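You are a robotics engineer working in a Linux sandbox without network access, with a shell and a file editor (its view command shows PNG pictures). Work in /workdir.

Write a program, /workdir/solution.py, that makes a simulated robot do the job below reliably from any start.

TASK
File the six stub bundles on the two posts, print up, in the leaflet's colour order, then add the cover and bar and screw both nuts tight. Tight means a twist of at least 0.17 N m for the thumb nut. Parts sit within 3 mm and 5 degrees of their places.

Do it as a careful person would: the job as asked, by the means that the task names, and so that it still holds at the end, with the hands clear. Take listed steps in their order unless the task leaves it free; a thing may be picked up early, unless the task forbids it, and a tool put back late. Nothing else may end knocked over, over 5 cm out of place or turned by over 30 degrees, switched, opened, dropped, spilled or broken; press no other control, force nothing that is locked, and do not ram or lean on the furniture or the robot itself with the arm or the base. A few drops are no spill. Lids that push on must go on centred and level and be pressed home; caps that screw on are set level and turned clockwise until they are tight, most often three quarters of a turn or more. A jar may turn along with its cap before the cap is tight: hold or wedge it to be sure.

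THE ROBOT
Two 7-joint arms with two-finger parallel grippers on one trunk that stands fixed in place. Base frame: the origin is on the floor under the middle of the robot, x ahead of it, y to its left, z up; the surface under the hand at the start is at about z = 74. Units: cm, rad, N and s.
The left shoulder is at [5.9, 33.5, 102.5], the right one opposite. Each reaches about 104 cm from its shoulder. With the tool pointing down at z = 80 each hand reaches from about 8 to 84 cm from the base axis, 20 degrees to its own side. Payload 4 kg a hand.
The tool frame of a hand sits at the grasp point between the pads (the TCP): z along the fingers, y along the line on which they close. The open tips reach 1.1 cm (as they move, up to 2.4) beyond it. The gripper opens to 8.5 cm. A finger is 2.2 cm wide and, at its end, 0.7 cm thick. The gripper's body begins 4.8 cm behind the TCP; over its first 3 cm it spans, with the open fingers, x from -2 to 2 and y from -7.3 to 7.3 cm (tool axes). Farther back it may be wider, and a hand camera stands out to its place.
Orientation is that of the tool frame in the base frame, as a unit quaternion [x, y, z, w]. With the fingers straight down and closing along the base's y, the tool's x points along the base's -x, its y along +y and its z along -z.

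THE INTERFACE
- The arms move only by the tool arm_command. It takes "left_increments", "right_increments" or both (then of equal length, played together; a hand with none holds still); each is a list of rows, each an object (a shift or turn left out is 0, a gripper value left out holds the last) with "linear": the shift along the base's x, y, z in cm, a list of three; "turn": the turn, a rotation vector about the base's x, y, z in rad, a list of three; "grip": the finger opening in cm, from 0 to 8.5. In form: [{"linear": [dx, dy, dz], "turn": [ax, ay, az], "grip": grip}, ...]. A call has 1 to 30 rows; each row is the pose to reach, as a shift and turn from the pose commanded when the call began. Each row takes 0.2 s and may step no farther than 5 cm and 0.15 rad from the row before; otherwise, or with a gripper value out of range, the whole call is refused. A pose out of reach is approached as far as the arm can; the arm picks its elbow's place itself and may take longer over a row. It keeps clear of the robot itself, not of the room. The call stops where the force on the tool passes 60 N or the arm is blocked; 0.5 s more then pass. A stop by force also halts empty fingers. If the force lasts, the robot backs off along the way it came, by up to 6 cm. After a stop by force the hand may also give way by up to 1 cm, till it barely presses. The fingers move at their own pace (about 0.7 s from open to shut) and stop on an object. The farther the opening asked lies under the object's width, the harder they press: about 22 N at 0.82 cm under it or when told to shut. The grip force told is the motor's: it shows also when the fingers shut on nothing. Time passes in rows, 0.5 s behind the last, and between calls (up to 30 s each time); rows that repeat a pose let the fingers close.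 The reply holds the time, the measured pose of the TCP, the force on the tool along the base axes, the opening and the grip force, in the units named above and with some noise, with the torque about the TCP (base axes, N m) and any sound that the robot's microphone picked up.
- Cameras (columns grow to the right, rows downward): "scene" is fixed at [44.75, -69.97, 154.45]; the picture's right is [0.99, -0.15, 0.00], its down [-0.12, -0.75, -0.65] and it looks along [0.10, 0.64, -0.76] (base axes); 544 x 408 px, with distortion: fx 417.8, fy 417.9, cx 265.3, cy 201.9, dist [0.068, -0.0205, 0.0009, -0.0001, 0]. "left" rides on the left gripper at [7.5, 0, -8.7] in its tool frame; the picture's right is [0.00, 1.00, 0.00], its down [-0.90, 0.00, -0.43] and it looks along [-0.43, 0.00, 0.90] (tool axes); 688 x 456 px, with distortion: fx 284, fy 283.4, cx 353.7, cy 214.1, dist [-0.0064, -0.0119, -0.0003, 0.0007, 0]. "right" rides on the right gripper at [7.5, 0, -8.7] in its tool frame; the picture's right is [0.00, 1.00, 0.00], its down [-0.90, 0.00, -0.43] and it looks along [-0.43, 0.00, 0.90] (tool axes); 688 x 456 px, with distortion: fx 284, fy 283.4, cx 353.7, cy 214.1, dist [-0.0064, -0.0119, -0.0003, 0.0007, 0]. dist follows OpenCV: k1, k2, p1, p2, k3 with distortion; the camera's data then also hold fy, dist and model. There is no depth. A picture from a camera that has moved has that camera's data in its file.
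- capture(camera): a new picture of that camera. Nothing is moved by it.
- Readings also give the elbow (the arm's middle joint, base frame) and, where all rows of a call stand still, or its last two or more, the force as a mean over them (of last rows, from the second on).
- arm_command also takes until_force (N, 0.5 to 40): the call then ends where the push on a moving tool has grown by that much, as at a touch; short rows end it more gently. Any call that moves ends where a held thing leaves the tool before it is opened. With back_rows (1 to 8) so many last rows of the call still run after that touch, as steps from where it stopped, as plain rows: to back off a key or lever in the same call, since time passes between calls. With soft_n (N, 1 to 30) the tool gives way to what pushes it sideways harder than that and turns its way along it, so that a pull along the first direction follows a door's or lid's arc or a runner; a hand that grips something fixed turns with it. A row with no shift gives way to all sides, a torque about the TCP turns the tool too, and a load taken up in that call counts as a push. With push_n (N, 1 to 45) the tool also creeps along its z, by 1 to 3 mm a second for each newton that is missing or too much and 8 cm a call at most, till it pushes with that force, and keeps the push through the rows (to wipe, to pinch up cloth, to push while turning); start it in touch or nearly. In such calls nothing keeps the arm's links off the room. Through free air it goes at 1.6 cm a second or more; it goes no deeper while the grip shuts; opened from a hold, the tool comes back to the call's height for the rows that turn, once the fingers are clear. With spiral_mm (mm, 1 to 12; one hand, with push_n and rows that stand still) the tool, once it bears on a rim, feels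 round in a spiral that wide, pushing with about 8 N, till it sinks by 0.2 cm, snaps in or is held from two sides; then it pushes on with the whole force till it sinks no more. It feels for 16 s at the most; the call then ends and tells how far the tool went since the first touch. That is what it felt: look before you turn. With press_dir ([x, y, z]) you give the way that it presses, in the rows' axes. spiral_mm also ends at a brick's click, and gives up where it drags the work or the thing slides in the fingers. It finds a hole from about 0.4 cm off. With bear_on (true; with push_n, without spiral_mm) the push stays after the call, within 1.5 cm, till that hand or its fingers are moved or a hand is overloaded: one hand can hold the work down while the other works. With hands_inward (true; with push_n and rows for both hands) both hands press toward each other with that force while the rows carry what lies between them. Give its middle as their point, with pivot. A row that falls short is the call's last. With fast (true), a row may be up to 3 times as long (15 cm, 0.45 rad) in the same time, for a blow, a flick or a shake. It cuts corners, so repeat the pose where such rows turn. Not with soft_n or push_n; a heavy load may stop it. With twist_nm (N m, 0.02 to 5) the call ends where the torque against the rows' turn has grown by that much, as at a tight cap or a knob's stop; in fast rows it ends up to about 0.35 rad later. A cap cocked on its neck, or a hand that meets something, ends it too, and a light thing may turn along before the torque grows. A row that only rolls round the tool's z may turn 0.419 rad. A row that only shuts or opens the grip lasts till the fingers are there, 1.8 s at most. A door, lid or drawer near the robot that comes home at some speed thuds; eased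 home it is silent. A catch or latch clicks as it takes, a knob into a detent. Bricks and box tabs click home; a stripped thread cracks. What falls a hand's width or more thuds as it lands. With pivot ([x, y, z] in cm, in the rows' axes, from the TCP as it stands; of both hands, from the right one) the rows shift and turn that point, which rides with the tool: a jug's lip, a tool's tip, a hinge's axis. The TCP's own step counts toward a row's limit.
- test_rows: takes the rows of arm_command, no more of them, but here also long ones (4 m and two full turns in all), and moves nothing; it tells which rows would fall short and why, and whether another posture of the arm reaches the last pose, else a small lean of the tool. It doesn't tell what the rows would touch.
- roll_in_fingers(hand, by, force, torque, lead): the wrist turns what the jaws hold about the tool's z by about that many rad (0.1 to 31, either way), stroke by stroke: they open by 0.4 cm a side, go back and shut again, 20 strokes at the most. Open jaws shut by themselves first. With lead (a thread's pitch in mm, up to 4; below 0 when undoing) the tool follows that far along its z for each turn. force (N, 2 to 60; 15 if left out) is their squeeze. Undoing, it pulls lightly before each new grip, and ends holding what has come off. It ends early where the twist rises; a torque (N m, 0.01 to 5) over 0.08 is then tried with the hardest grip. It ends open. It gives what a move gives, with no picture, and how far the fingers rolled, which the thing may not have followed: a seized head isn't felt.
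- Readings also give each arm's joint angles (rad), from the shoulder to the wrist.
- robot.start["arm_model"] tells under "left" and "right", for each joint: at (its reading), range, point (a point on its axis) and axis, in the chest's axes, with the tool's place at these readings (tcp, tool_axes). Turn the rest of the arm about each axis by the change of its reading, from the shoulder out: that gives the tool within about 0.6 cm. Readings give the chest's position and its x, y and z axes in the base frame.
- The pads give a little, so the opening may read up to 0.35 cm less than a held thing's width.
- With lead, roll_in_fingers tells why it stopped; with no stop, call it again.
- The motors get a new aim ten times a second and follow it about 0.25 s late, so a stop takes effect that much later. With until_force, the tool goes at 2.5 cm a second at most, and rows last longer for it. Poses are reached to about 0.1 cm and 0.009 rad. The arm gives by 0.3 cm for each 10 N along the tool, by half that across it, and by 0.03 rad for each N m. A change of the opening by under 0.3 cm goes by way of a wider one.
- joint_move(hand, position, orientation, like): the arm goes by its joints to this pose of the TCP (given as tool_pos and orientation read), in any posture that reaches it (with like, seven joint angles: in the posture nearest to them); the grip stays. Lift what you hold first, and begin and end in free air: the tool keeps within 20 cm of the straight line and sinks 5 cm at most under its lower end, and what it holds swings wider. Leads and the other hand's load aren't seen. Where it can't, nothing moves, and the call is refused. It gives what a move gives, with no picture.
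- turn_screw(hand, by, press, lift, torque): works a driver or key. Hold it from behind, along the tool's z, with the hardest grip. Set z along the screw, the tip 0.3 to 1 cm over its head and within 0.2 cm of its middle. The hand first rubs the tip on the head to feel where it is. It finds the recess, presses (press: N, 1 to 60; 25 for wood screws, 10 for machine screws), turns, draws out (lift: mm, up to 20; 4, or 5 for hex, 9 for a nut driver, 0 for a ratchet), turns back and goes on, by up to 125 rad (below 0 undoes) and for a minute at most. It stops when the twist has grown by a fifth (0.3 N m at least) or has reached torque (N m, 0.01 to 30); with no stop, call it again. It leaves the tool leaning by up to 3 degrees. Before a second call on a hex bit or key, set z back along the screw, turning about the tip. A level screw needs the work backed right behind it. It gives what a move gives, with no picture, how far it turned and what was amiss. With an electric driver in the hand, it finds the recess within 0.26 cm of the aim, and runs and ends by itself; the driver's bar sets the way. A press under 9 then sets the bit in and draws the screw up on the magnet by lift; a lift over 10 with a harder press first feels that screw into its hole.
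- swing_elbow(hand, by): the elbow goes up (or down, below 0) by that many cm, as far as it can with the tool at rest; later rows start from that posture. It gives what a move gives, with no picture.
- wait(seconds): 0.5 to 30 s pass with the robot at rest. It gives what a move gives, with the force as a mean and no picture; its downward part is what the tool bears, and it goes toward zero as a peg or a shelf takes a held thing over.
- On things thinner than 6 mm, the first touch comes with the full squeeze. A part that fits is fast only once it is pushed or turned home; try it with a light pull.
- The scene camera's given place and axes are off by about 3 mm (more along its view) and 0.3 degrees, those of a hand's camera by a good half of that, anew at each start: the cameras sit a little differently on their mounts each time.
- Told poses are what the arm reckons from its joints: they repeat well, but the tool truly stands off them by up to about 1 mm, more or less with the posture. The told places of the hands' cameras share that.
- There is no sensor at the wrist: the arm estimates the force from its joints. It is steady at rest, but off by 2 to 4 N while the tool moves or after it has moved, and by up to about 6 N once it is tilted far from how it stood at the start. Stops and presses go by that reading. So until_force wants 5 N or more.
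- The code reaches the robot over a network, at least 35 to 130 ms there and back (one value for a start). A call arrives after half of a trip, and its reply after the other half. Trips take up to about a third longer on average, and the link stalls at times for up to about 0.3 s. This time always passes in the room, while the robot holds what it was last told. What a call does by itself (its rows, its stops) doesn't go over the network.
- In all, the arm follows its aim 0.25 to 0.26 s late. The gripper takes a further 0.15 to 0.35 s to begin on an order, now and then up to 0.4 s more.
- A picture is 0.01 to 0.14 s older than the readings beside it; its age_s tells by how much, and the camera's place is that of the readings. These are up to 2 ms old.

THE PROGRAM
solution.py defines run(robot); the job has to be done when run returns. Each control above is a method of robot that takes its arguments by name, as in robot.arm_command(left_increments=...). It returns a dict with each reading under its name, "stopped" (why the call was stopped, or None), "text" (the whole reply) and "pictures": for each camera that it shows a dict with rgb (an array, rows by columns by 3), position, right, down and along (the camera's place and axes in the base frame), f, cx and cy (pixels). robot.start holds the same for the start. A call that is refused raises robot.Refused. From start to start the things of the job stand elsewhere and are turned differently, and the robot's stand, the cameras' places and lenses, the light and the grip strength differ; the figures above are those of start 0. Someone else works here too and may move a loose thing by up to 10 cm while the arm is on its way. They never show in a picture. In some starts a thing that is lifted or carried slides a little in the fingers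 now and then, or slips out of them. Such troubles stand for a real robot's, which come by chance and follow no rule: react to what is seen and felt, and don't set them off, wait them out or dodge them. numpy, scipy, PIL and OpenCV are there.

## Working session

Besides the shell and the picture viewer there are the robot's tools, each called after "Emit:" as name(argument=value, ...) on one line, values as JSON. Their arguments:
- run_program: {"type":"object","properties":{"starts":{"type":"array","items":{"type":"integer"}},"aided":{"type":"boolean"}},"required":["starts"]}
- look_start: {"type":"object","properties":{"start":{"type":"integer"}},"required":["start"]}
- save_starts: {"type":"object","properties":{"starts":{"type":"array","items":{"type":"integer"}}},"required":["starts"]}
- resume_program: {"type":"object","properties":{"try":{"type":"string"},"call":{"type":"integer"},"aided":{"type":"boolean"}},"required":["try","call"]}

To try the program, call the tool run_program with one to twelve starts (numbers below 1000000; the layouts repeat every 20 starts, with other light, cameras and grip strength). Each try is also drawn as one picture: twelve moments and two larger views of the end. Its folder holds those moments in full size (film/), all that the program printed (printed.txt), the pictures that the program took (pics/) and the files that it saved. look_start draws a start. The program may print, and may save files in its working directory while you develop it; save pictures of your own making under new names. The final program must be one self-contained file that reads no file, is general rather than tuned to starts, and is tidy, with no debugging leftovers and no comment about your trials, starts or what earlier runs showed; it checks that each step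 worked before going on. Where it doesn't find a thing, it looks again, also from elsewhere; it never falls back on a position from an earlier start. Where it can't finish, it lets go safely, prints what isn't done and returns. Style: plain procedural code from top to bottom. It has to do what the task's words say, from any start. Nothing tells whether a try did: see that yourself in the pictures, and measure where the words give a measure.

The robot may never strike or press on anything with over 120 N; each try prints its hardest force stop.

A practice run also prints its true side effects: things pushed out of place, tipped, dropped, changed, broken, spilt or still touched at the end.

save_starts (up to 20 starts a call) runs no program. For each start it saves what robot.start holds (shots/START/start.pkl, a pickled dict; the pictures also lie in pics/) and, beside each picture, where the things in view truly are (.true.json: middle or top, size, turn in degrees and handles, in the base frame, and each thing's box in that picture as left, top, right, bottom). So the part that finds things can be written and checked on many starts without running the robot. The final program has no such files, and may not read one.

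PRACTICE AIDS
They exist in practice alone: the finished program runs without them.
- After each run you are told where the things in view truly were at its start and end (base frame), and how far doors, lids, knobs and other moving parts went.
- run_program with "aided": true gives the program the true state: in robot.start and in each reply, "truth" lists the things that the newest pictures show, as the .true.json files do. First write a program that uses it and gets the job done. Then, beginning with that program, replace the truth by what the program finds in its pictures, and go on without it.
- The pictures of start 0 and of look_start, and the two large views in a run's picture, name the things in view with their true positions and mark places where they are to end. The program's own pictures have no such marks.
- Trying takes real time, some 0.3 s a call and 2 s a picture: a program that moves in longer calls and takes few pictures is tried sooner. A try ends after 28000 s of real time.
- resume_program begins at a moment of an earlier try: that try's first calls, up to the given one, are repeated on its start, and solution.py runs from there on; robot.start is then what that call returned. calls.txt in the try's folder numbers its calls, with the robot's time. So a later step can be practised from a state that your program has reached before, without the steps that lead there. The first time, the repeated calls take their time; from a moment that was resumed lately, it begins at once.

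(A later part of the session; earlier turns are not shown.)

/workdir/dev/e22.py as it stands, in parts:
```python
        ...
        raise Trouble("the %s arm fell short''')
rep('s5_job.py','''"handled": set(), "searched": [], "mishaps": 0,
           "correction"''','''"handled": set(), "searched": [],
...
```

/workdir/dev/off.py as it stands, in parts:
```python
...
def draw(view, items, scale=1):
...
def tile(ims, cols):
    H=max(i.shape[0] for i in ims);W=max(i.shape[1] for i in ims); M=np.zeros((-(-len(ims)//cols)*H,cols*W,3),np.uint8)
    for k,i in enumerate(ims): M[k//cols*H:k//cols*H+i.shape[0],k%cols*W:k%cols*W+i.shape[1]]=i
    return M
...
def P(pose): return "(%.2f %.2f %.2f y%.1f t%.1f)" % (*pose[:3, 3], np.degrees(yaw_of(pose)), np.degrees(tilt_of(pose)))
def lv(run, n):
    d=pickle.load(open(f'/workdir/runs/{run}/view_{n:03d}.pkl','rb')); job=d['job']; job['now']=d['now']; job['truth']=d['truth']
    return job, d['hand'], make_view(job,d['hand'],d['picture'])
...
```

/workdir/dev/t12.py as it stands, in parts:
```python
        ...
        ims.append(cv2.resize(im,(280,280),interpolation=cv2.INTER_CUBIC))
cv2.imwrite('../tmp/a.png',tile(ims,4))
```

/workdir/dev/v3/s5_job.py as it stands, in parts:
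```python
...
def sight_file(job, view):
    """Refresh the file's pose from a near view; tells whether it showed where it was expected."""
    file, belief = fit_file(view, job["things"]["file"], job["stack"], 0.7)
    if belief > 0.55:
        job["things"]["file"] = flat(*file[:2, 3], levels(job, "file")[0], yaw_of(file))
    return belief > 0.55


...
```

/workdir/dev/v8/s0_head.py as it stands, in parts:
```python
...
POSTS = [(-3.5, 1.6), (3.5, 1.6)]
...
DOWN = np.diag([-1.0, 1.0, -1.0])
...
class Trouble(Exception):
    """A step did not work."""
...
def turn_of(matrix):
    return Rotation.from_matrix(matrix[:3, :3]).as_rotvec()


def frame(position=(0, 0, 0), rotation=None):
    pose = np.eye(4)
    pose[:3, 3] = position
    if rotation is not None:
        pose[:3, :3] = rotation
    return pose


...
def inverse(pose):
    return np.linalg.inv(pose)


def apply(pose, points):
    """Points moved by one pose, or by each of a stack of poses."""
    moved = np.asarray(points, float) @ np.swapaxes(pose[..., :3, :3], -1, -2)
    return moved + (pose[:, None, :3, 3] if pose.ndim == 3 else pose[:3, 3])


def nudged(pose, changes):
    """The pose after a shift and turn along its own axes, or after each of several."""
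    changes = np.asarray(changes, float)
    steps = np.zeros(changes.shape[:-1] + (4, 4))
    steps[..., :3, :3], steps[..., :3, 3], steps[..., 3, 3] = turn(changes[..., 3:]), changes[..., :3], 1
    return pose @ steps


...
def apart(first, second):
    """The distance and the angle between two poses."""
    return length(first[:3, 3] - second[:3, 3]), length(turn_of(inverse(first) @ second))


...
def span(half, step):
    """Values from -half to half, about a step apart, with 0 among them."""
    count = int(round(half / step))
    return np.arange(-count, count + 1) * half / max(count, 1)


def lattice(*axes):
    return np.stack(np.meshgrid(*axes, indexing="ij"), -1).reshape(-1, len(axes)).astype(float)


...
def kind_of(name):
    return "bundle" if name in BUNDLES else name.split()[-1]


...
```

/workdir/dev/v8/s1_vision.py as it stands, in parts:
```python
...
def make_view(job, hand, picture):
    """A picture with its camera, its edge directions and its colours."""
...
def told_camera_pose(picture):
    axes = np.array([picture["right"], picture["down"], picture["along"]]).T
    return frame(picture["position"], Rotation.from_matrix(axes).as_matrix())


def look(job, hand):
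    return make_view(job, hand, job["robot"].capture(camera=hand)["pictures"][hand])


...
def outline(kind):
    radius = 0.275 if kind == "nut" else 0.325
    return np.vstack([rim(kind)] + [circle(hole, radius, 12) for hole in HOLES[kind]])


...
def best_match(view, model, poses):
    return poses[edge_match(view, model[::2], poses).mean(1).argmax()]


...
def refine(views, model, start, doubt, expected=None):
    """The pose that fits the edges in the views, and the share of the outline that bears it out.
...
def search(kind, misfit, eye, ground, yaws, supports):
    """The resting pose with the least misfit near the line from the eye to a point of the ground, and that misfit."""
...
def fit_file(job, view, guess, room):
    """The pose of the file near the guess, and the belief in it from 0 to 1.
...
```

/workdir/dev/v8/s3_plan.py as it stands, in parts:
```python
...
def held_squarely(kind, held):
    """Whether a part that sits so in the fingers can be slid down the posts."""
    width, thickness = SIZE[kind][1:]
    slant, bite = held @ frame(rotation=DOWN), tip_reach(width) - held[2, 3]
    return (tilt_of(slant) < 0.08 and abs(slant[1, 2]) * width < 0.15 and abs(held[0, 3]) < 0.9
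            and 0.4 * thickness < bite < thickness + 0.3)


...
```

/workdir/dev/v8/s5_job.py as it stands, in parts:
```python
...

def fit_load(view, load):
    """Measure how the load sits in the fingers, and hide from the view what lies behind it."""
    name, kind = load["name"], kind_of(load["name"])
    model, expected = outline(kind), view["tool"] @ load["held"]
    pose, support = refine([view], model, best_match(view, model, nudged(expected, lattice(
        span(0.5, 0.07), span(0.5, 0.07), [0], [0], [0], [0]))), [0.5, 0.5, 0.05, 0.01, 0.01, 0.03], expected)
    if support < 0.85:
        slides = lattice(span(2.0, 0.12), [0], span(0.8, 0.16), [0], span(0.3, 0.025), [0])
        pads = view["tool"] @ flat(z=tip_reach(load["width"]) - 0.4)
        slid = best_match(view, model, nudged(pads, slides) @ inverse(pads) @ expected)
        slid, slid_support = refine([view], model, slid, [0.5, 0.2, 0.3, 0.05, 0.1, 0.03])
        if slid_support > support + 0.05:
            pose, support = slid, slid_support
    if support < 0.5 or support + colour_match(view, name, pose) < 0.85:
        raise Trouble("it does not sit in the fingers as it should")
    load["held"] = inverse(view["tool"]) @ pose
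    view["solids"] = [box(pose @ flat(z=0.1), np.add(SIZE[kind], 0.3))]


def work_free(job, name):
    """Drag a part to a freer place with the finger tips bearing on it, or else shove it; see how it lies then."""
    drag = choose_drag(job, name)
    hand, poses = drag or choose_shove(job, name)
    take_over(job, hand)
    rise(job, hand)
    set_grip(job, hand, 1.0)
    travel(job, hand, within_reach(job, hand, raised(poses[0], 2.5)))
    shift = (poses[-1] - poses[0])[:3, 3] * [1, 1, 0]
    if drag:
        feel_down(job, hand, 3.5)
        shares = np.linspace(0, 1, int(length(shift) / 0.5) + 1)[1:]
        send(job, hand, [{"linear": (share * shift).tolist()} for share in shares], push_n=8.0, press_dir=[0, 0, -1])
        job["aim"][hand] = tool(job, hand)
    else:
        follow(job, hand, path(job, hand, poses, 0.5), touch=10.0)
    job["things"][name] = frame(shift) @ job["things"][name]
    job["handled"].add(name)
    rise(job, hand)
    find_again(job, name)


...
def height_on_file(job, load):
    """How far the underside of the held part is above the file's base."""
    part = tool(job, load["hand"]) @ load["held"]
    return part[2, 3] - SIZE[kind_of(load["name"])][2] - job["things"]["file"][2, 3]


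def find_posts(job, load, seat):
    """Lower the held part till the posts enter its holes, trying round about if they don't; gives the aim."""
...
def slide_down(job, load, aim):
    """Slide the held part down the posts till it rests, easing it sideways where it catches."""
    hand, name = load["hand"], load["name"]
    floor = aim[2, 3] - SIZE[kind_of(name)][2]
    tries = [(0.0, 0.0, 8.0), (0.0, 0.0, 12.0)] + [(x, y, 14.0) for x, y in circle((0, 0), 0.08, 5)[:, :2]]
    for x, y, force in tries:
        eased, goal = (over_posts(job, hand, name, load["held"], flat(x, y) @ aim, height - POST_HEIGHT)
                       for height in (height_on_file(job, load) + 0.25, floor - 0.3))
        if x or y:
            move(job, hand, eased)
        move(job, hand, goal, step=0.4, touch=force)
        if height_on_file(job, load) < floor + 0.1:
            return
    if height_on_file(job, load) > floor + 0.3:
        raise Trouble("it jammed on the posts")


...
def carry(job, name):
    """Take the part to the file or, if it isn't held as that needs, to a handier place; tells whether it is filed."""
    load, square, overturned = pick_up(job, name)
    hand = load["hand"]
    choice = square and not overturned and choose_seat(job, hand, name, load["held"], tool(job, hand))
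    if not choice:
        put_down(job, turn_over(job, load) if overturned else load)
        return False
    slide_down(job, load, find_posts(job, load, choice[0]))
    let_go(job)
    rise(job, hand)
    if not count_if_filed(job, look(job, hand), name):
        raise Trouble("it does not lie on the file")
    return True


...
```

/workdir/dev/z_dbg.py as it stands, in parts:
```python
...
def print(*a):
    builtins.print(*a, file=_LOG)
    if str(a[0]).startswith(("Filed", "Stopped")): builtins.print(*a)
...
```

```bash
cd /workdir/runs; for d in 0*_start*; do f=$d/log.txt; [ -f $f ] || continue; echo -n "$d "; awk '/=== add_part/{if(n!="")printf "%s:%d ",n,c; n=$5;c=0} /find_posts[> ].*[lr] \[/{ if ($0 ~ /find_posts [lr] /) c++} END{print n":"c}' $f; done | tail -80
```

```text
011_start120 blue:0
011_start122 blue:2 yellow:2 orange:2 green:2 pink:2 purple:2 cover:2 bar:2 first:2 second:2 0:0 1:0 0:0 1:0
011_start124 blue:2 yellow:4 orange:2 green:2 pink:2 purple:2 cover:2 bar:2 first:2 second:2 0:0 1:0 0:0 1:0
011_start126 blue:2 yellow:1 orange:2 green:2 pink:2 purple:2 cover:2 bar:2 first:2 second:2 0:0 1:0 0:0 1:0
011_start128 blue:2 yellow:2 orange:2 green:2 pink:2 purple:2 cover:2 bar:8 first:3 second:2 0:0 1:0 0:0 1:0
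011_start129 blue:2 yellow:2 orange:2 green:2 pink:2 purple:2 cover:2 bar:8 first:2 second:2 0:0 1:0 0:0 1:0
011_start131 blue:2 yellow:2 orange:2 green:2 pink:2 purple:2 cover:2 bar:2 first:2 second:2 0:0 1:0 0:0 1:0
011_start132 blue:2 yellow:2 orange:2 green:2 pink:2 purple:2 cover:2 bar:2 first:4 second:2 0:0 1:0 0:0 1:0
011_start133 blue:2 yellow:2 orange:2 green:2 pink:2 purple:2 cover:2 bar:0
011_start134 blue:2 yellow:2 orange:2 green:2 pink:2 purple:2 cover:2 bar:3 first:2 second:2 0:0 1:0 0:0 1:0
011_start138 blue:2 yellow:2 orange:2 green:2 pink:2 purple:2 cover:2 bar:5 first:2 second:2 0:0 1:0 0:0 1:0
011_start139 blue:2 yellow:2 orange:2 green:2 pink:2 purple:2 cover:2 bar:2 first:2 second:2 0:0 1:0 0:0 1:0
012_start133 bar:0 bar:2
013_start120 blue:2 yellow:2 orange:2 green:2 pink:2 purple:2 cover:2 bar:2 first:3 second:0
013_start141 blue:2 yellow:2 orange:2 green:2 pink:0
013_start142 blue:2 yellow:2 orange:2 green:2 pink:2 purple:2 cover:2 bar:2 first:2 second:2
013_start144 blue:2 yellow:2 orange:2 green:2 pink:2 purple:2 cover:2 bar:2 first:8 second:2
013_start145 blue:2 yellow:2 orange:2 green:2 pink:2 purple:2 cover:2 bar:2 first:0
013_start146 blue:2 yellow:2 orange:2 green:2 pink:2 purple:2 cover:2 bar:2 first:0
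013_start148 blue:2 yellow:2 orange:2 green:2 pink:2 purple:2 cover:2 bar:2 first:2 second:5
013_start149 blue:2 yellow:2 orange:2 green:2 pink:2 purple:2 cover:2 bar:2 first:3 second:2
013_start151 blue:2 yellow:2 orange:2 green:2 pink:2 purple:2 cover:2 bar:2 first:2 second:2
013_start152 blue:2 yellow:2 orange:2 green:2 pink:2 purple:2 cover:2 bar:2 first:2 second:2
013_start157 blue:2 yellow:2 orange:2 green:2 pink:2 purple:2 cover:2 bar:3 first:18 second:2
013_start158 blue:2 yellow:2 orange:2 green:2 pink:2 purple:2 cover:0
014_start161 blue:2 yellow:2 orange:2 green:2 pink:5 purple:2 cover:2 bar:2 first:2 second:3
014_start163 blue:2 yellow:2 orange:2 green:2 pink:2 purple:2 cover:2 bar:2 first:2 second:2
014_start165 blue:2 yellow:2 orange:2 green:2 pink:2 purple:2 cover:2 bar:2 first:2 second:2
014_start170 blue:2 yellow:2 orange:2 green:2 pink:2 purple:2 cover:2 bar:2 first:2 second:2
014_start176 blue:2 yellow:2 orange:2 green:2 pink:2 purple:2 cover:2 bar:4 first:2 second:2
014_start178 blue:2 yellow:2 orange:2 green:2 pink:2 purple:2 cover:2 bar:2 first:5 second:2
015_start158 cover:2
018_start400015 :
020_start218 blue:2 yellow:2 orange:2 green:2 pink:2 purple:2 cover:2 bar:2 first:2 second:2
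020_start400015 blue:2 yellow:2 orange:2 green:2 pink:2 purple:2 cover:2 bar:2 first:2 second:2
020_start98765 blue:2 yellow:2 orange:2 green:2 pink:2 purple:2 cover:2 bar:2 first:2 second:2
025_start231 blue:2 yellow:2 orange:2 green:2 pink:2 purple:2 cover:2 bar:2 first:2 second:2
```

```bash
cd /workdir/runs/024_start231; sed -n 235,305p calls.txt | awk '{printf "%s %s %s | ", $1,$2,substr($4,1,3)} END{print ""}'; ls pics | grep png | tr '\n' ' '; cat > /workdir/solution.py <<'E'
def run(robot):
    s = robot.start
    print({k: v for k, v in s.items() if k.startswith("right") or k == "stopped"})
    r = robot.capture(camera="right")
    for t in r["truth"]:
        if t["name"].startswith(("thumb", "two", "clamp")): print(t)
E
```

```text
235 402.1 arm | 236 403.6 arm | 237 405.0 arm | 238 406.2 arm | 239 407.4 arm | 240 409.2 arm | 241 411.8 arm | 242 413.0 arm | 243 414.0 arm | 244 415.3 arm | 245 419.2 arm | 246 424.1 arm | 247 424.2 cap | 248 425.3 arm | 249 427.7 arm | 250 428.5 arm | 251 429.8 arm | 252 429.9 cap | 253 431.3 arm | 254 433.6 arm | 255 433.8 cap | 256 435.0 arm | 257 436.0 arm | 258 438.2 arm | 259 439.6 arm | 260 441.2 arm | 261 442.2 arm | 262 442.3 cap | 263 444.5 arm | 264 444.6 cap | 265 446.3 arm | 266 449.2 arm | 267 450.0 arm | 268 451.6 arm | 269 451.7 cap | 270 453.0 arm | 271 454.6 arm | 272 454.7 cap | 273 456.0 arm | 274 457.0 arm | 275 459.2 arm | 276 460.2 arm | 277 461.6 arm | 278 462.6 arm | 279 462.7 cap | 280 464.9 arm | 281 465.0 cap | 282 466.6 arm | 283 469.7 arm | 284 470.4 arm | 285 472.3 arm | 286 472.4 cap | 287 473.7 arm | 288 475.3 arm | 289 475.4 cap | 290 476.9 arm | 291 477.9 arm | 292 478.8 arm | 293 479.8 arm | 294 482.0 arm | 295 483.0 arm | 296 484.0 arm | 297 485.6 arm | 298 486.6 arm | 299 486.7 cap | 300 487.7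 arm | 301 489.5 arm | 302 489.6 cap | 303 491.0 arm | 304 491.1 cap | 305 492.7 arm | 
000_left.png 000_right.png 000_scene.png 003_right.png 006_right.png 009_right.png 011_right.png 015_left.png 017_left.png 019_left.png 026_left.png 028_left.png 030_left.png 033_left.png 035_left.png 040_right.png 042_right.png 045_right.png 047_right.png 050_right.png 054_right.png 056_right.png 059_right.png 064_left.png 067_left.png 069_left.png 073_right.png 076_right.png 082_right.png 085_right.png 096_right.png 098_right.png 104_right.png 107_right.png 118_right.png 121_right.png 127_right.png 130_right.png 138_right.png 142_left.png 148_left.png 158_right.png 164_right.png 167_right.png 177_right.png 180_left.png 186_left.png 197_right.png 203_right.png 207_right.png 215_right.png 217_right.png 222_right.png 225_right.png 233_right.png 236_left.png 240_left.png 250_right.png 256_right.png 259_right.png 267_right.png 271_left.png 285_right.png 290_right.png 293_right.png 301_right.png 303_right.png 308_right.png 311_right.png 318_right.png 320_right.png 326_right.png 329_right.png 339_right.png 342_right.png 344_right.png 347_right.png 349_right.png 352_right.png 354_right.png 356_right.png 360_left.png 362_left.png 365_left.png 367_left.png 369_left.png 371_left.png 373_left.png 376_right.png 378_right.png 380_right.png 382_right.png 385_right.png 387_right.png 389_right.png 405_right.png 435_right.png 445_right.png 448_right.png 464_right.png 477_right.png 480_right.png 482_right.png 484_right.png 486_right.png 488_right.png 520_right.png 529_right.png 532_right.png 540_right.png 542_right.png 558_right.png 574_right.png 586_right.png 
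```

Emit:
resume_program(try="024_start231", call=427, aided=true)

```text
start 231: the program ran to its end; ended at 691 s after 1 calls; force stops 0; side effects: file nut1 is still touched; picture: runs/026_start231/film.png
truly, at the start (base frame, cm): two-post bill file middle [67.6, -13.9, 78.4], turned -32.0 degrees; blue stub bundle middle [49.5, -44.6, 74.4], turned 1.0 degrees; yellow stub bundle middle [57.9, 5.5, 74.4], turned -102.0 degrees; orange stub bundle middle [46.8, -12.7, 74.4], turned 178.0 degrees; green stub bundle middle [78.2, 24.7, 74.4], turned 9.0 degrees; pink stub bundle middle [56.4, 24.2, 74.4], turned 115.0 degrees; purple stub bundle middle [42.2, -30.3, 74.4], turned -100.0 degrees; red file cover middle [73.9, 8.5, 75.3], turned -74.0 degrees; clamp bar middle [80.7, 10.5, 75.4], turned -74.0 degrees; thumb nut middle [54.3, -31.0, 74.7], turned -97.0 degrees; thumb nut middle [69.2, -31.2, 74.7], turned 143.0 degrees; cover rest middle [76.6, 9.3, 74.6], turned -74.0 degrees
truly, at the end (base frame, cm): two-post bill file middle [67.6, -13.9, 78.4], turned -32.0 degrees; blue stub bundle middle [67.7, -13.9, 75.8], turned -32.0 degrees; yellow stub bundle middle [67.7, -13.8, 76.7], turned -32.0 degrees; orange stub bundle middle [67.6, -13.8, 77.6], turned -33.0 degrees; green stub bundle middle [67.7, -13.9, 78.5], turned -32.0 degrees; pink stub bundle middle [67.7, -13.9, 79.4], turned -32.0 degrees; purple stub bundle middle [67.7, -13.8, 80.3], turned -32.0 degrees; red file cover middle [67.7, -13.8, 80.9], turned -32.0 degrees; clamp bar middle [68.5, -12.6, 81.3], turned -32.0 degrees; thumb nut middle [65.5, -10.7, 82.7], turned -69.0 degrees; thumb nut middle [72.1, -14.1, 83.5], turned -85.0 degrees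; filing leaflet middle [94.9, -21.6, 87.3], turned -87.0 degrees; cover rest middle [76.6, 9.3, 74.6], turned -74.0 degrees
{'stopped': None, 'right_tool_pos': [71.78, -14.27, 84.79], 'right_orientation': [0.97, 0.239, 0.041, -0.011], 'right_force': [-2.7, -0.9, 20.9], 'right_torque': [0.16, -0.12, -0.1], 'right_width': 2.28, 'right_grip_force': 31.5, 'right_joint angles': [0.197, 1.03, -0.199, 0.838, 0.164, 1.206, 0.138], 'right_elbow': [41.4, -26.48, 124.27], "right joints allow a turn about the tool's z of": [3.491, -3.142]}
{'name': 'two-post bill file', 'centre': [67.6, -13.9, 78.4], 'size': [18.0, 8.5, 8.8], 'yaw': -32.0, 'tilt': 0, 'foot_top_z': [74.0, 82.8]}
{'name': 'clamp bar', 'centre': [68.5, -12.6, 81.3], 'size': [11.0, 1.6, 0.5], 'yaw': -32.0, 'tilt': 0, 'foot_top_z': [81.1, 81.6]}
{'name': 'thumb nut', 'centre': [65.5, -10.7, 82.7], 'size': [2.5, 2.5, 1.4], 'yaw': -69.0, 'tilt': 0, 'foot_top_z': [82.0, 83.4]}
{'name': 'thumb nut', 'centre': [72.1, -14.1, 83.5], 'size': [2.5, 2.5, 1.4], 'yaw': -85.0, 'tilt': 3, 'foot_top_z': [82.7, 84.2]}
```

```bash
cd /workdir/dev; cat off.py; sed -n 1,116p s1_vision.py; sed -n 160,215p s1_vision.py; cat ../runs/024_start231/pics/464_right.json
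```

```text
import json, pickle, glob, os, sys, time
for f in sorted(glob.glob('/workdir/dev/s[0-9]_*.py')): exec(compile(open(f).read(), f, 'exec'))
np.set_printoptions(precision=2, suppress=True, linewidth=200)
def tool_from(d, h): return frame(d[h+'_tool_pos'], Rotation.from_quat(d[h+'_orientation']).as_matrix())
def fake_job(d):
    return {'now': dict(d), 'table': 74.0, 'correction': {h: np.zeros(9) for h in SIDE}, 'mount': {h: inverse(tool_from(d,h)) @ told_camera_pose(d['pictures'][h]) for h in SIDE}, 'things': {}, 'stack': []}
NAMES = {'two':'file','red':'cover','cla':'bar','thu':'nut','blu':'blue','yel':'yellow','ora':'orange','gre':'green','pin':'pink','pur':'purple','cov':'rest','fil':'leaflet'}
def truth_of(s):
    T = {}
    for c in ['scene','left','right']:
        for t in json.load(open(f'/workdir/shots/{s%20}/pics/000_{c}.true.json'))['things']:
            n = NAMES[t['name'][:3]]
            T[(n, tuple(t['centre']))] = flat(t['centre'][0], t['centre'][1], 75.4 if n=='file' else t['foot_top_z'][1], np.radians(t['yaw']))
    return [(k[0], v) for k, v in T.items()]
def draw(view, items, scale=1):
    im = cv2.resize(np.ascontiguousarray(view['lens']['rgb'][:,:,::-1]), None, fx=scale, fy=scale, interpolation=cv2.INTER_CUBIC)
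    m = cv2.resize(view['masked'].astype(np.uint8), None, fx=scale, fy=scale, interpolation=cv2.INTER_NEAREST)
    cv2.drawContours(im, cv2.findContours(m, cv2.RETR_LIST, cv2.CHAIN_APPROX_SIMPLE)[0], -1, (255,128,0), 1)
    for model, pose, text in items:
        X = apply(pose, model[:, :3]); px = (project(view, X)+0.5)*scale-0.5
        for q, v in zip(px, visible(view, X)):
            if v: cv2.circle(im, (int(q[0]*16), int(q[1]*16)), 14, (0,255,0), -1, cv2.LINE_AA, 4)
        cv2.putText(im, text, tuple(np.clip(px.mean(0),-9999,9999).astype(int).tolist()), 0, 0.45, (0,0,255), 1)
    return im
def tile(ims, cols):
    H=max(i.shape[0] for i in ims);W=max(i.shape[1] for i in ims); M=np.zeros((-(-len(ims)//cols)*H,cols*W,3),np.uint8)
    for k,i in enumerate(ims): M[k//cols*H:k//cols*H+i.shape[0],k%cols*W:k%cols*W+i.shape[1]]=i
    return M
def load_view(run, n):
    d=pickle.load(open(glob.glob(f'/workdir/runs/{run:03d}_*/view_{n:03d}.pkl')[0],'rb')); job=d['job']; job['now']=d['now']; job['truth']=d['truth']
    return job, d['hand'], make_view(job,d['hand'],d['picture'])
def P(pose): return "(%.2f %.2f %.2f y%.1f t%.1f)" % (*pose[:3, 3], np.degrees(yaw_of(pose)), np.degrees(tilt_of(pose)))
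def lv(run, n):
    d=pickle.load(open(f'/workdir/runs/{run}/view_{n:03d}.pkl','rb')); job=d['job']; job['now']=d['now']; job['truth']=d['truth']
    return job, d['hand'], make_view(job,d['hand'],d['picture'])
def drops():
    import re
    out=[]
    for s in (0,16,7,13,19):
        L=[l for l in open(f'/workdir/runs/009_start{s}/printed.txt') if 'DROPPED' in l or 'TRUTH' in l]
        for i,l in enumerate(L):
            m=re.match(r'\[(\d+) .*DROPPED (.*) \(',l)
            if m: out.append((f'009_start{s}',int(m[1]),m[2],L[i+(2 if m[2]=='second nut' else 1)].split('TRUTH')[1].strip()))
    return out
# ---------------------------------------------------------------- pictures

def camera_pose(view):
    return nudged(view["tool"] @ view["mount"], view["correction"][:6])


def project(view, points):
    """The pixels at which points of the base frame show."""
    lens, (zoom, shift_u, shift_v) = view["lens"], view["correction"][6:]
    local = apply(inverse(camera_pose(view)), points)
    depth = np.maximum(local[..., 2], 0.05)
    x, y = local[..., 0] / depth, local[..., 1] / depth
    k1, k2, p1, p2, k3 = lens["dist"]
    r2 = np.minimum(x * x + y * y, 2.6)
    gain = 1 + r2 * (k1 + r2 * (k2 + r2 * k3)) + 2 * (p2 * x + p1 * y)
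    return np.stack([lens["f"] * (1 + zoom) * (x * gain + p2 * r2) + lens["cx"] + shift_u,
                     lens["fy"] * (1 + zoom) * (y * gain + p1 * r2) + lens["cy"] + shift_v], -1)


def sample(image, pixels):
    columns = np.clip(pixels[..., 0] + 0.5, 0, image.shape[1] - 1).astype(int)
    rows = np.clip(pixels[..., 1] + 0.5, 0, image.shape[0] - 1).astype(int)
    return image[rows, columns]


def gripper_mask(view, opening):
    """The pixels that the hand's own gripper covers, and the rim of the picture."""
    mask = np.ones(view["rgb"].shape[:2], np.uint8)
    mask[3:-3, 3:-3] = 0
    pad, tip = opening / 2, tip_reach(opening)
    hulls = [[(1.1, pad, tip), (1.1, pad + 0.8, tip), (1.1, pad, tip - 3.9), (0.8, pad + 1.9, tip - 3.9)],
             [(1.95, pad - 0.1, tip - 4.5), (1.95, pad + 1.2, tip - 4.5), (1.35, pad + 2.9, tip - 4.6),
              (1.95, pad / 3 + 0.6, -6.2), (1.35, 7.0, -7.0)],
             [(2.0, 0, -5.45), (2.0, 1.5, -5.45), (2.0, 0, -8.0), (2.0, 4.5, -8.0)]]
    for hull, side in itertools.product(hulls, (-1, 1)):
        corners = [(front * x, side * y, z) for x, y, z in hull for front in (-1, 1)]
        pixels = project(view, apply(view["tool"], corners))
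        cv2.fillConvexPoly(mask, cv2.convexHull(pixels.round().astype(np.int32)), 1)
    return cv2.dilate(mask, np.ones((5, 5), np.uint8)) > 0


def edge_directions(image):
    """Cosine and sine of twice the edge's direction at each pixel; near 0 where there is no edge."""
    gx, gy = cv2.Sobel(image, -1, 1, 0) / 8, cv2.Sobel(image, -1, 0, 1) / 8
    xx, yy, xy = (gx * gx).mean(2), (gy * gy).mean(2), (gx * gy).mean(2)
    return np.dstack([yy - xx, -2 * xy]) / (xx + yy + 6.0)[..., None]


def make_view(job, hand, picture):
    """A picture with its camera, its edge directions and its colours."""
    rgb = picture["rgb"].astype(np.float32)
    view = {"rgb": cv2.GaussianBlur(rgb, (0, 0), 0.7), "lens": picture, "tool": tool(job, hand),
            "mount": job["mount"][hand], "correction": job["correction"][hand], "solids": []}
    view["masked"] = gripper_mask(view, job["now"][hand + "_width"])

    smooth = cv2.GaussianBlur(rgb, (0, 0), 1.3)
    view["edges"] = edge_directions(smooth)

    pixels = project(view, lattice(np.arange(25, 90, 0.5), span(55, 0.5), [job["table"]]))
    table = sample(smooth, pixels[~sample(view["masked"], pixels)]) + 1
    if len(table) < 100:
        table = smooth[::8, ::8].reshape(-1, 3) + 1
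    tints = unit(table)
    grey = np.median(table[length(tints - np.median(tints, 0)).argsort()[:len(table) // 2]], 0)
    view["hsv"] = cv2.cvtColor((view["rgb"] + 1) / grey, cv2.COLOR_RGB2HSV)
    return view


def told_camera_pose(picture):
    axes = np.array([picture["right"], picture["down"], picture["along"]]).T
    return frame(picture["position"], Rotation.from_matrix(axes).as_matrix())


def look(job, hand):
    return make_view(job, hand, job["robot"].capture(camera=hand)["pictures"][hand])


def visible(view, points):
    seen = ~sample(view["masked"], project(view, points))
    for solid in view["solids"]:
        seen &= ~box_hides(solid, camera_pose(view)[:3, 3], points)
    return seen


def likeness(view, name):
    """How well each pixel suits the surface of the part, from 0 to 1."""
    hue, saturation, value = cv2.split(view["hsv"])
    if name == "file":
        return np.clip((0.95 - value) / 0.5, 0, 1) * (saturation < 0.3)
    if name == "bar":
        return (saturation < 0.27).astype(np.float32)
    middle, tolerance, least = COLOUR[name.split()[-1]]
    glare = kind_of(name) == "nut" and (view["rgb"][..., :2].min(2) > 205) & (value > 1.2)
    return ((np.abs((hue - middle + 180) % 360 - 180) < tolerance) & (saturation > least) | glare).astype(np.float32)


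# ---------------------------------------------------------------- fitting outlines to pictures

def circle(middle, radius, count):
    """An outline is a list of rows: a point, and the counter-clockwise direction of the edge there."""
    angles = np.arange(count) * 2 * np.pi / count
    cos, sin, zero = np.cos(angles), np.sin(angles), np.zeros(count)
    return np.stack([middle[0] + radius * cos, middle[1] + radius * sin, zero, -sin, cos, zero], 1)


def rim(kind, grown=0.0):
    """The outline of a part's top face."""
    a, b = SIZE[kind][0] / 2 + grown, SIZE[kind][1] / 2 + grown
    if kind == "nut":
        return circle((0, 0), a, 36)
    z = -0.1 if kind == "file" else 0.0
    sides = [(x, s * b, z, -s, 0, 0) for s in (-1, 1) for x in np.linspace(0.4 - a, a - 0.4, 22)]
    ends = [(s * a, y, z, 0, s, 0) for s in (-1, 1) for y in np.linspace(0.3 - b, b - 0.3, 12)]
    return np.array(sides + ends, float)




def trust(view, model, pose):
    """Weights that are low where a side face shows beside the edge and may be taken for it."""
    toward_eye = unit(apply(inverse(pose), camera_pose(view)[:3, 3]) - model[:, :3])
    return np.where((np.cross(model[:, 3:], UP) * toward_eye).sum(1) > 0.02, 0.3, 1.0)


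def refine(views, model, start, doubt, expected=None):
    """The pose that fits the edges in the views, and the share of the outline that bears it out.

    doubt tells how far each of the six coordinates may be from the expected pose.
    """
    expected = start if expected is None else expected
    offset = inverse(expected) @ start
    change, stiffness = np.r_[offset[:3, 3], turn_of(offset)], np.diag(1 / np.square(doubt))
    trusted = np.hstack([trust(view, model, start) for view in views])
    for reach in (4.0, 2.5, 1.5):
        found = [find_edges(view, model, nudged(expected, change), reach) for view in views]
        strength = np.hstack([edges[2] for edges in found])
        for _ in range(4):
            poses = nudged(expected, change + np.eye(7, 6, -1) * 1e-4)
            errors = np.hstack([edge_errors(view, model, poses, edges) for view, edges in zip(views, found)])
            slopes, errors = (errors[1:] - errors[0]) / 1e-4, errors[0]
            weight = strength * trusted / (1 + (errors / (0.3 * reach)) ** 2)
            change = change - np.linalg.solve((slopes * weight) @ slopes.T + stiffness,
                                              (slopes * weight) @ errors + stiffness @ change)
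    pose = nudged(expected, change)
    seen = sum(visible(view, apply(pose, model[:, :3])).sum() for view in views)
    return pose, ((np.abs(errors) < 1.0) & (strength > 0.15)).sum() / max(seen, 0.45 * len(errors))


def mean_over(view, image, pose, points):
    """The mean of an image over the visible ones of a part's points; 0 if none is visible."""
    points = apply(pose, points[:, :3])
    values = sample(image, project(view, points))[visible(view, points)]
    return float(values.mean()) if len(values) else 0.0


def marks(view, kind, pose):
    """How clearly the part's holes, or the cover's white label, show where they belong."""
    _, saturation, value = cv2.split(view["hsv"])
    label = 0.0
    if kind == "cover":
        value = value * saturation
        label = mean_over(view, saturation < 0.3, pose, lattice(span(3.4, 0.4), [-1.9, -0.4], [0]))
    inside = mean_over(view, value, pose, np.vstack([circle(hole, 0.13, 8) for hole in HOLES[kind]]))
    around = mean_over(view, value, pose, np.vstack([circle(hole, 0.58, 12) for hole in HOLES[kind]]))
    return (around - inside) / max(around, 0.01) + label


def ink_share(view, pose):
    """The share of fine dark strokes where a bundle or the cover has its print."""
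    green = view["rgb"][..., 1] + 4
    ink = green < 0.85 * cv2.morphologyEx(green, cv2.MORPH_CLOSE, np.ones((7, 7), np.uint8))
    return mean_over(view, ink, pose, lattice(span(6.4, 0.1), np.arange(-1.7, 0.1, 0.1), [0]))
{"position": [65.28, -10.36, 95.55], "right": [0.4678, -0.8838, 0.0076], "down": [-0.7989, -0.419, 0.4316], "along": [-0.3782, -0.2079, -0.902], "f": 284.0, "cx": 353.7, "cy": 214.1, "fy": 283.4, "dist": [-0.0064, -0.0119, -0.0003, 0.0007, 0], "model": "radial", "age_s": 0.028}
```

```bash
cd /workdir/dev; cat > t22.py <<'E'
exec(open('off.py').read())
from PIL import Image
job,hand,v0=lv('025_start231',341)
def view_of(run,n,width=2.3):
    p=json.load(open(f'/workdir/runs/{run}/pics/{n}_right.json')); p['rgb']=np.array(Image.open(f'/workdir/runs/{run}/pics/{n}_right.png').convert('RGB'))
    T=told_camera_pose(p)@inverse(job['mount']['right'])
    job['now']=dict(job['now'],right_tool_pos=T[:3,3],right_orientation=Rotation.from_matrix(T[:3,:3]).as_quat(),right_width=width)
    return make_view(job,'right',p)
ims=[]
for group in ((308,311),(326,329),(445,448,464),(529,532)):
    load={'name':'second nut','width':2.3,'held':frame((0,0,1.05),DOWN),'hand':'right'}
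    for n in group:
        v=view_of('024_start231',n)
        model=outline('nut'); exp=v['tool']@load['held']
        pose, support = refine([v], model, best_match(v, model, nudged(exp, lattice(span(0.5, 0.07), span(0.5, 0.07), [0], [0], [0], [0]))), [0.5, 0.5, 0.05, 0.01, 0.01, 0.03], exp)
        fit_load(v,load)
        f,b=fit_file(job,v,job['things']['file'],0.7)
        print(n,'sup %.2f'%support,'held',load['held'][:3,3],np.degrees(turn_of(load['held']@frame(rotation=DOWN))),'file',P(f),'%.2f'%b,'post',apply(f,(*POSTS[1],7.4)), 'tool',v['tool'][:3,3])
        v['solids']=[]
        im=draw(v,[(model,v['tool']@load['held'],''),],5)
        raw=cv2.resize(np.ascontiguousarray(v['lens']['rgb'][:,:,::-1]),None,fx=5,fy=5,interpolation=cv2.INTER_CUBIC)
        c=np.vstack([im[1050:1500,1550:2000],raw[1050:1500,1550:2000]]); c=np.clip(c*1.8,0,255).astype(np.uint8); cv2.putText(c,str(n),(5,25),0,0.8,(0,0,255),2); ims.append(c)
cv2.imwrite('/tmp/a.png',cv2.resize(tile(ims,5),None,fx=0.8,fy=0.8))
E
python t22.py
```

```text
308 sup 0.97 held [-0.03  0.04  1.05] [ 0.03 -0.01 -0.  ] file (67.55 -13.83 75.45 y-32.0 t0.0) 0.00 post [ 71.37 -14.33  82.85] tool [ 54.34 -30.86  76.51]
311 sup 0.91 held [-0.03  0.05  1.05] [ 0.06 -0.01 -0.  ] file (67.64 -13.77 75.50 y-32.1 t0.0) 0.93 post [ 71.45 -14.27  82.9 ] tool [ 62.42 -21.    86.97]
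326 sup 1.00 held [-0.03  0.04  1.04] [-0.02 -0.1  -0.  ] file (67.59 -13.80 75.46 y-32.3 t0.0) 0.41 post [ 71.4  -14.32  82.86] tool [ 69.21 -31.1   76.51]
329 sup 0.81 held [0.05 0.06 1.22] [ 0.75  0.99 -0.01] file (67.60 -13.78 75.46 y-32.2 t0.0) 0.86 post [ 71.41 -14.29  82.86] tool [ 62.34 -21.    86.93]
445 sup 0.94 held [0.1  0.04 1.05] [-0.02  0.   -0.  ] file (67.71 -13.82 75.45 y-31.3 t0.0) 0.17 post [ 71.53 -14.27  82.85] tool [55.86 -2.18 76.51]
448 sup 0.73 held [0.37 0.04 0.48] [-0.29  1.94  0.01] file (67.61 -13.77 75.47 y-32.2 t0.0) 0.85 post [ 71.42 -14.28  82.87] tool [ 62.34 -20.97  86.88]
464 sup 0.94 held [0.36 0.04 0.48] [-0.29  1.97  0.01] file (67.59 -13.81 75.46 y-32.0 t0.0) 0.86 post [ 71.41 -14.32  82.86] tool [ 58.64 -13.9   86.94]
529 sup 0.94 held [0.   0.03 1.05] [-0.03 -0.04 -0.  ] file (67.53 -13.94 75.44 y-32.4 t0.0) 0.38 post [ 71.34 -14.46  82.84] tool [56.01 -4.08 76.53]
532 sup 0.84 held [0.   0.03 1.05] [-0.05 -0.09  0.  ] file (67.58 -13.80 75.47 y-32.2 t0.0) 0.84 post [ 71.4  -14.31  82.86] tool [ 62.31 -21.13  86.94]
```

View /tmp/a.png

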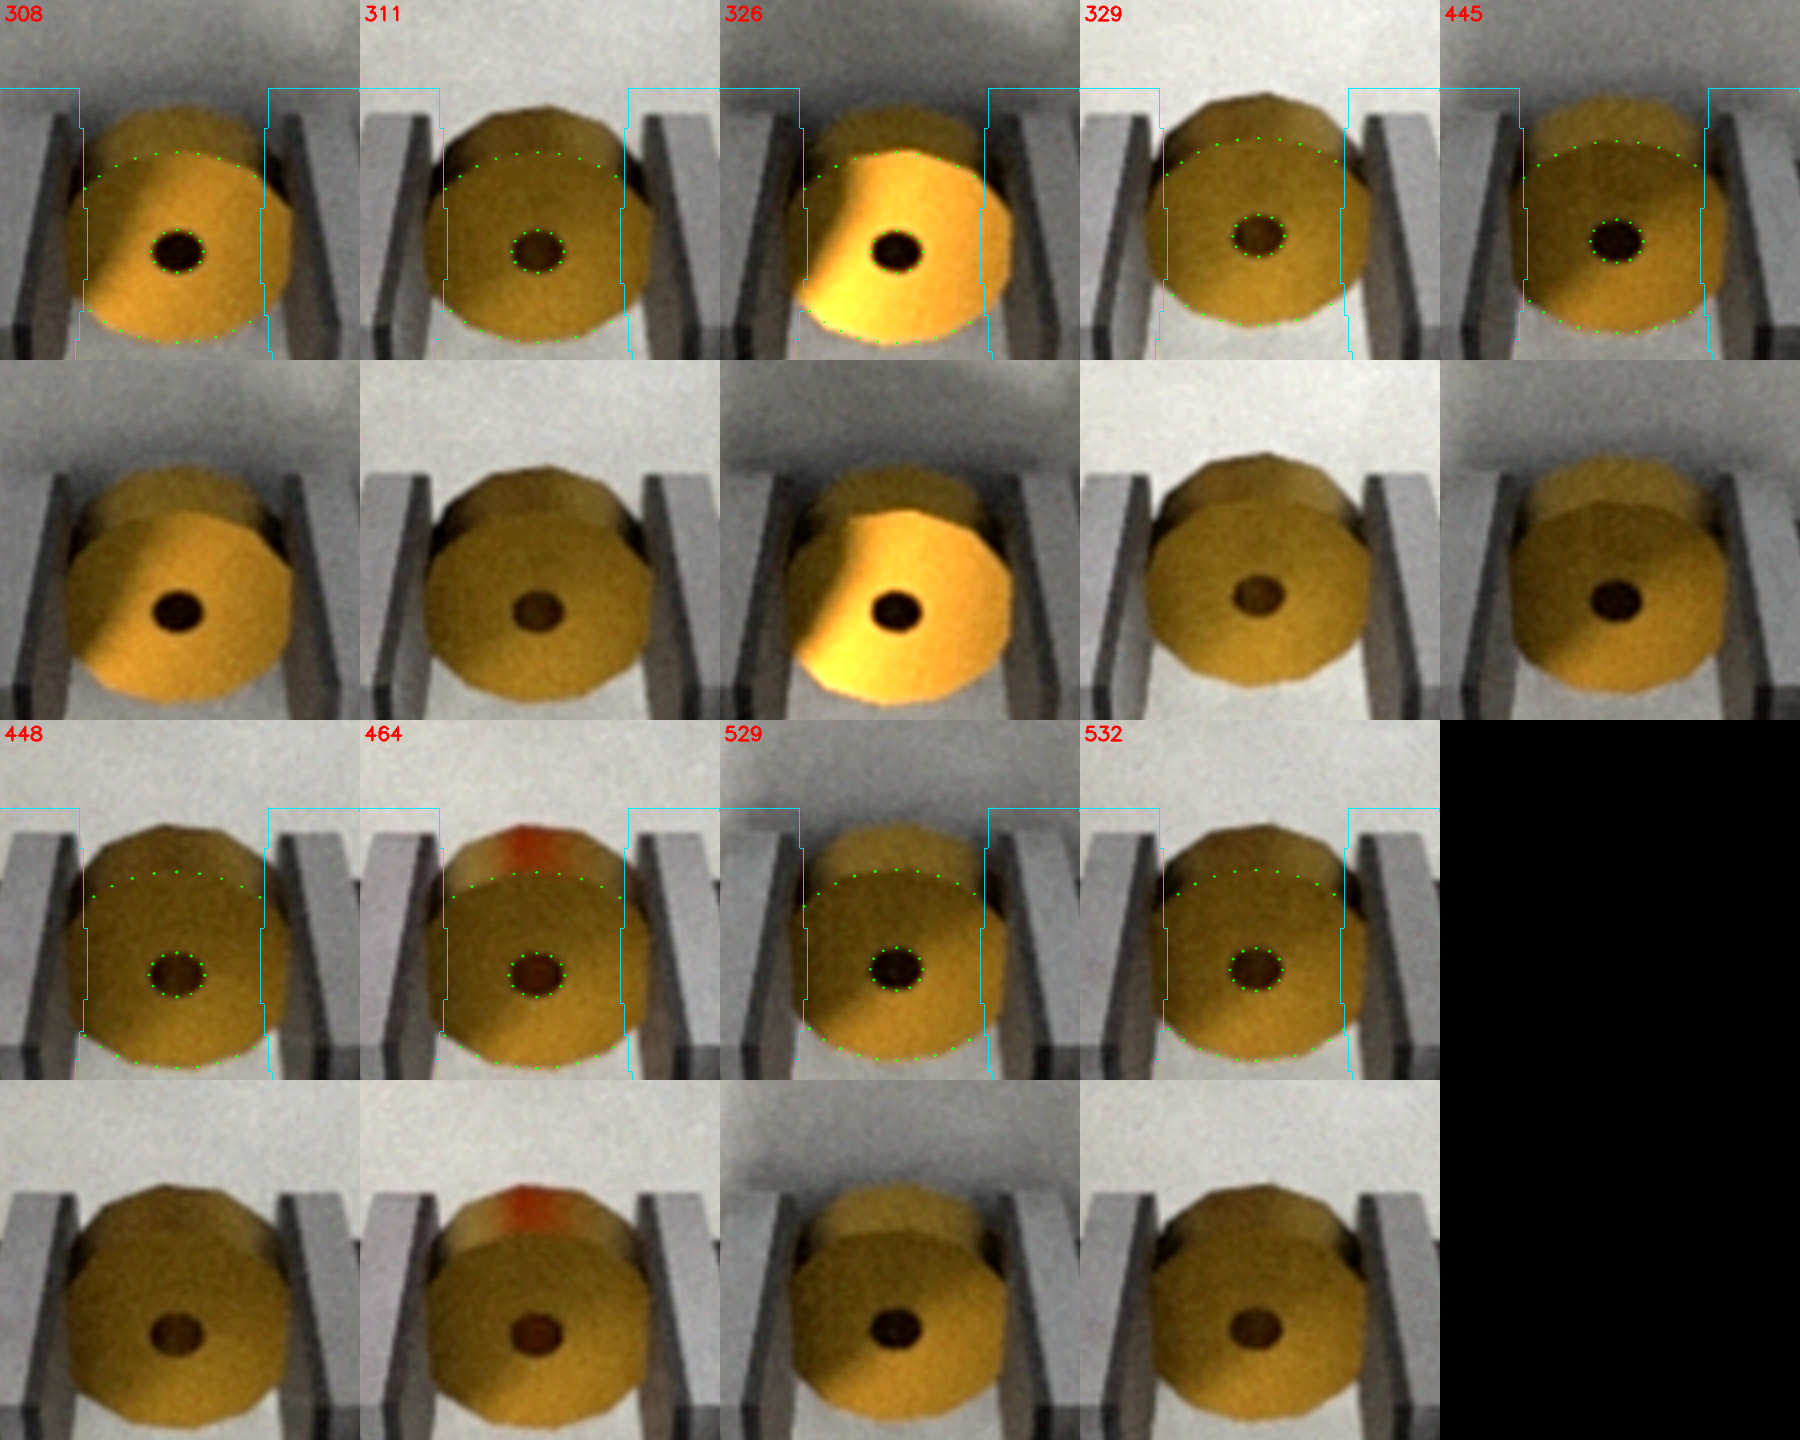

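```bash
cd /workdir/dev; cat > t23.py <<'E'
import glob,re,sys,numpy as np
rows=[];H=[]
for f in sorted(glob.glob('/workdir/runs/0%s*_start*/log.txt'%(sys.argv[1] if sys.argv[1:] else '[12]'))):
    last=None; filez=None; table=None;pk=0
    L=open(f).read().splitlines()
    for i,l in enumerate(L):
        m=re.search(r'\] table ([\d.]+)',l)
        if m: table=float(m[1])
        if 'close_on' in l: last=None
        m=re.match(r'\[(\d+).*fit_load (\w+ nut) held \[(.*?)\] \[(.*?)\]',l)
        if m:
            h=np.array(m[3].split(),float)
            if last is not None:
                rest=[]
                for k in L[i+1:]:
                    if 'fit_load' in k or 'let_go' in k: break
                    rest.append(k)
                rows.append((np.linalg.norm(h-last),f.split('/')[3],m[1],h-last,sum('find_posts r' in k or 'find_posts l' in k for k in rest)-1,sum('slide_down' in k for k in rest),'ON POST' if 'slide_down' in L[i-1] else ''))
            last=h
        if 'fit_load' in l and 'nut' not in l.split('held')[0]: last=None
        if 'slide_down' in l and 'slide_down' not in L[i+1] and last is not None and table:
            z=float(re.search(r'\[[-\d.]+, [-\d.]+, ([\d.]+)\]',l)[1]); H.append(z-last[2]-1.4-table-1.4-6.6)
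rows.sort(key=lambda r:r[0])
print(len(rows),np.percentile([r[0] for r in rows],[50,75,85,90,95]).round(3))
for r in rows[-22:]: print('%.2f'%r[0],*r[1:])
print(np.sort(H).round(2))
E
python t23.py
```

```text
63 [0.01  0.014 0.016 0.02  0.022]
0.01 011_start138 260 [ 0.01 -0.01  0.  ] 1 1 
0.01 013_start152 608 [0.01 0.01 0.  ] 1 1 
0.01 013_start157 620 [ 0.    0.01 -0.01] 5 1 
0.01 013_start157 766 [ 0.01  0.   -0.01] 1 1 
0.01 014_start178 548 [ 0.01  0.   -0.01] 1 1 
0.01 011_start138 241 [ 0.01  0.   -0.01] 1 1 
0.01 013_start148 635 [ 0.   -0.01 -0.01] 1 1 
0.01 014_start161 603 [ 0.    0.01 -0.01] 1 1 
0.01 011_start128 307 [ 0.01  0.   -0.01] 1 1 
0.01 020_start218 242 [ 0.   -0.01 -0.01] 1 1 
0.01 020_start218 260 [ 0.01  0.   -0.01] 1 1 
0.01 020_start98765 299 [ 0.01  0.   -0.01] 1 1 
0.02 013_start157 603 [ 0.01 -0.01 -0.01] 5 0 
0.02 011_start132 262 [0.   0.02 0.  ] 3 1 
0.02 011_start122 332 [-0.02  0.    0.  ] 1 1 
0.02 013_start120 660 [0.02 0.   0.  ] 2 1 
0.02 014_start176 598 [0.02 0.   0.  ] 1 1 
0.02 011_start132 286 [0.02 0.01 0.  ] 1 1 
0.02 020_start400015 393 [-0.01 -0.02  0.  ] 1 1 
0.02 014_start161 702 [ 0.02 -0.01 -0.01] 2 1 
0.03 013_start144 598 [-0.01 -0.03  0.01] 1 0 
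0.04 011_start124 418 [0.02 0.03 0.  ] 1 1 
[-0.12 -0.1  -0.07 -0.05 -0.05 -0.05 -0.05 -0.05 -0.05 -0.05 -0.04 -0.04
 -0.04 -0.03 -0.03 -0.03 -0.02 -0.01 -0.01 -0.01 -0.   -0.    0.    0.01
  0.01  0.01  0.01  0.01  0.01  0.01  0.01  0.01  0.01  0.02  0.02  0.02
  0.02  0.02  0.02  0.03  0.03  0.03  0.03  0.03  0.04  0.05  0.05  0.06
  0.07  0.07  0.07  0.1   0.1 ]
```

```bash
cd /workdir/dev; cat ed.py; python - <<'E'
s=open('s5_job.py').read()
old='''def work_free(job, name):'''
new='''def check_hold(view, load):
    """Measure the load again. One picture doesn't tell well enough how a nut sits that has slid at all."""
    kind, before = kind_of(load["name"]), load["held"]
    fit_load(view, load)
    if not held_squarely(kind, load["held"]) or (kind == "nut" and apart(before, load["held"])[0] > 0.08):
        raise Trouble("it slid in the fingers")


def work_free(job, name):'''
assert s.count(old)==1; s=s.replace(old,new)
old='''    fit_load(view, load)
    if not held_squarely(kind, load["held"]):
        raise Trouble("it slid in the fingers")
    return sight_file(job, view)'''
new='''    check_hold(view, load)
    return sight_file(job, view)'''
assert s.count(old)==1; s=s.replace(old,new)
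old='''    if height_on_file(job, load) > floor + 0.3:'''
new='''    if height_on_file(job, load) > floor + (0.2 if kind_of(name) == "nut" else 0.3):'''
assert s.count(old)==1; s=s.replace(old,new)
old='''    slide_down(job, load, find_posts(job, load, choice[0]))
'''
new='''    slide_down(job, load, find_posts(job, load, choice[0]))
    if kind_of(name) == "nut":
        # The depth reached shows that the post is in the nut only if the nut has not given way in the fingers.
        check_hold(look(job, hand), load)
'''
assert s.count(old)==1; s=s.replace(old,new)
open('s5_job.py','w').write(s)
E
python build.py skip
```

```text
def rep(f, old, new):
    s=open(f).read(); assert s.count(old)==1, (f, s.count(old), old[:60]); open(f,'w').write(s.replace(old,new))
def func(f, name, new):
    """replace a whole top-level function"""
    import re
    s=open(f).read(); m=re.search(r'^def %s\(.*?(?=^\n\n|\Z)'%name, s, re.S|re.M); assert m,(f,name)
    new=new.strip('\n')
    open(f,'w').write(s[:m.start()]+(new+'\n'+s[m.end():] if new else s[m.end()+2:]))
1994 lines
```

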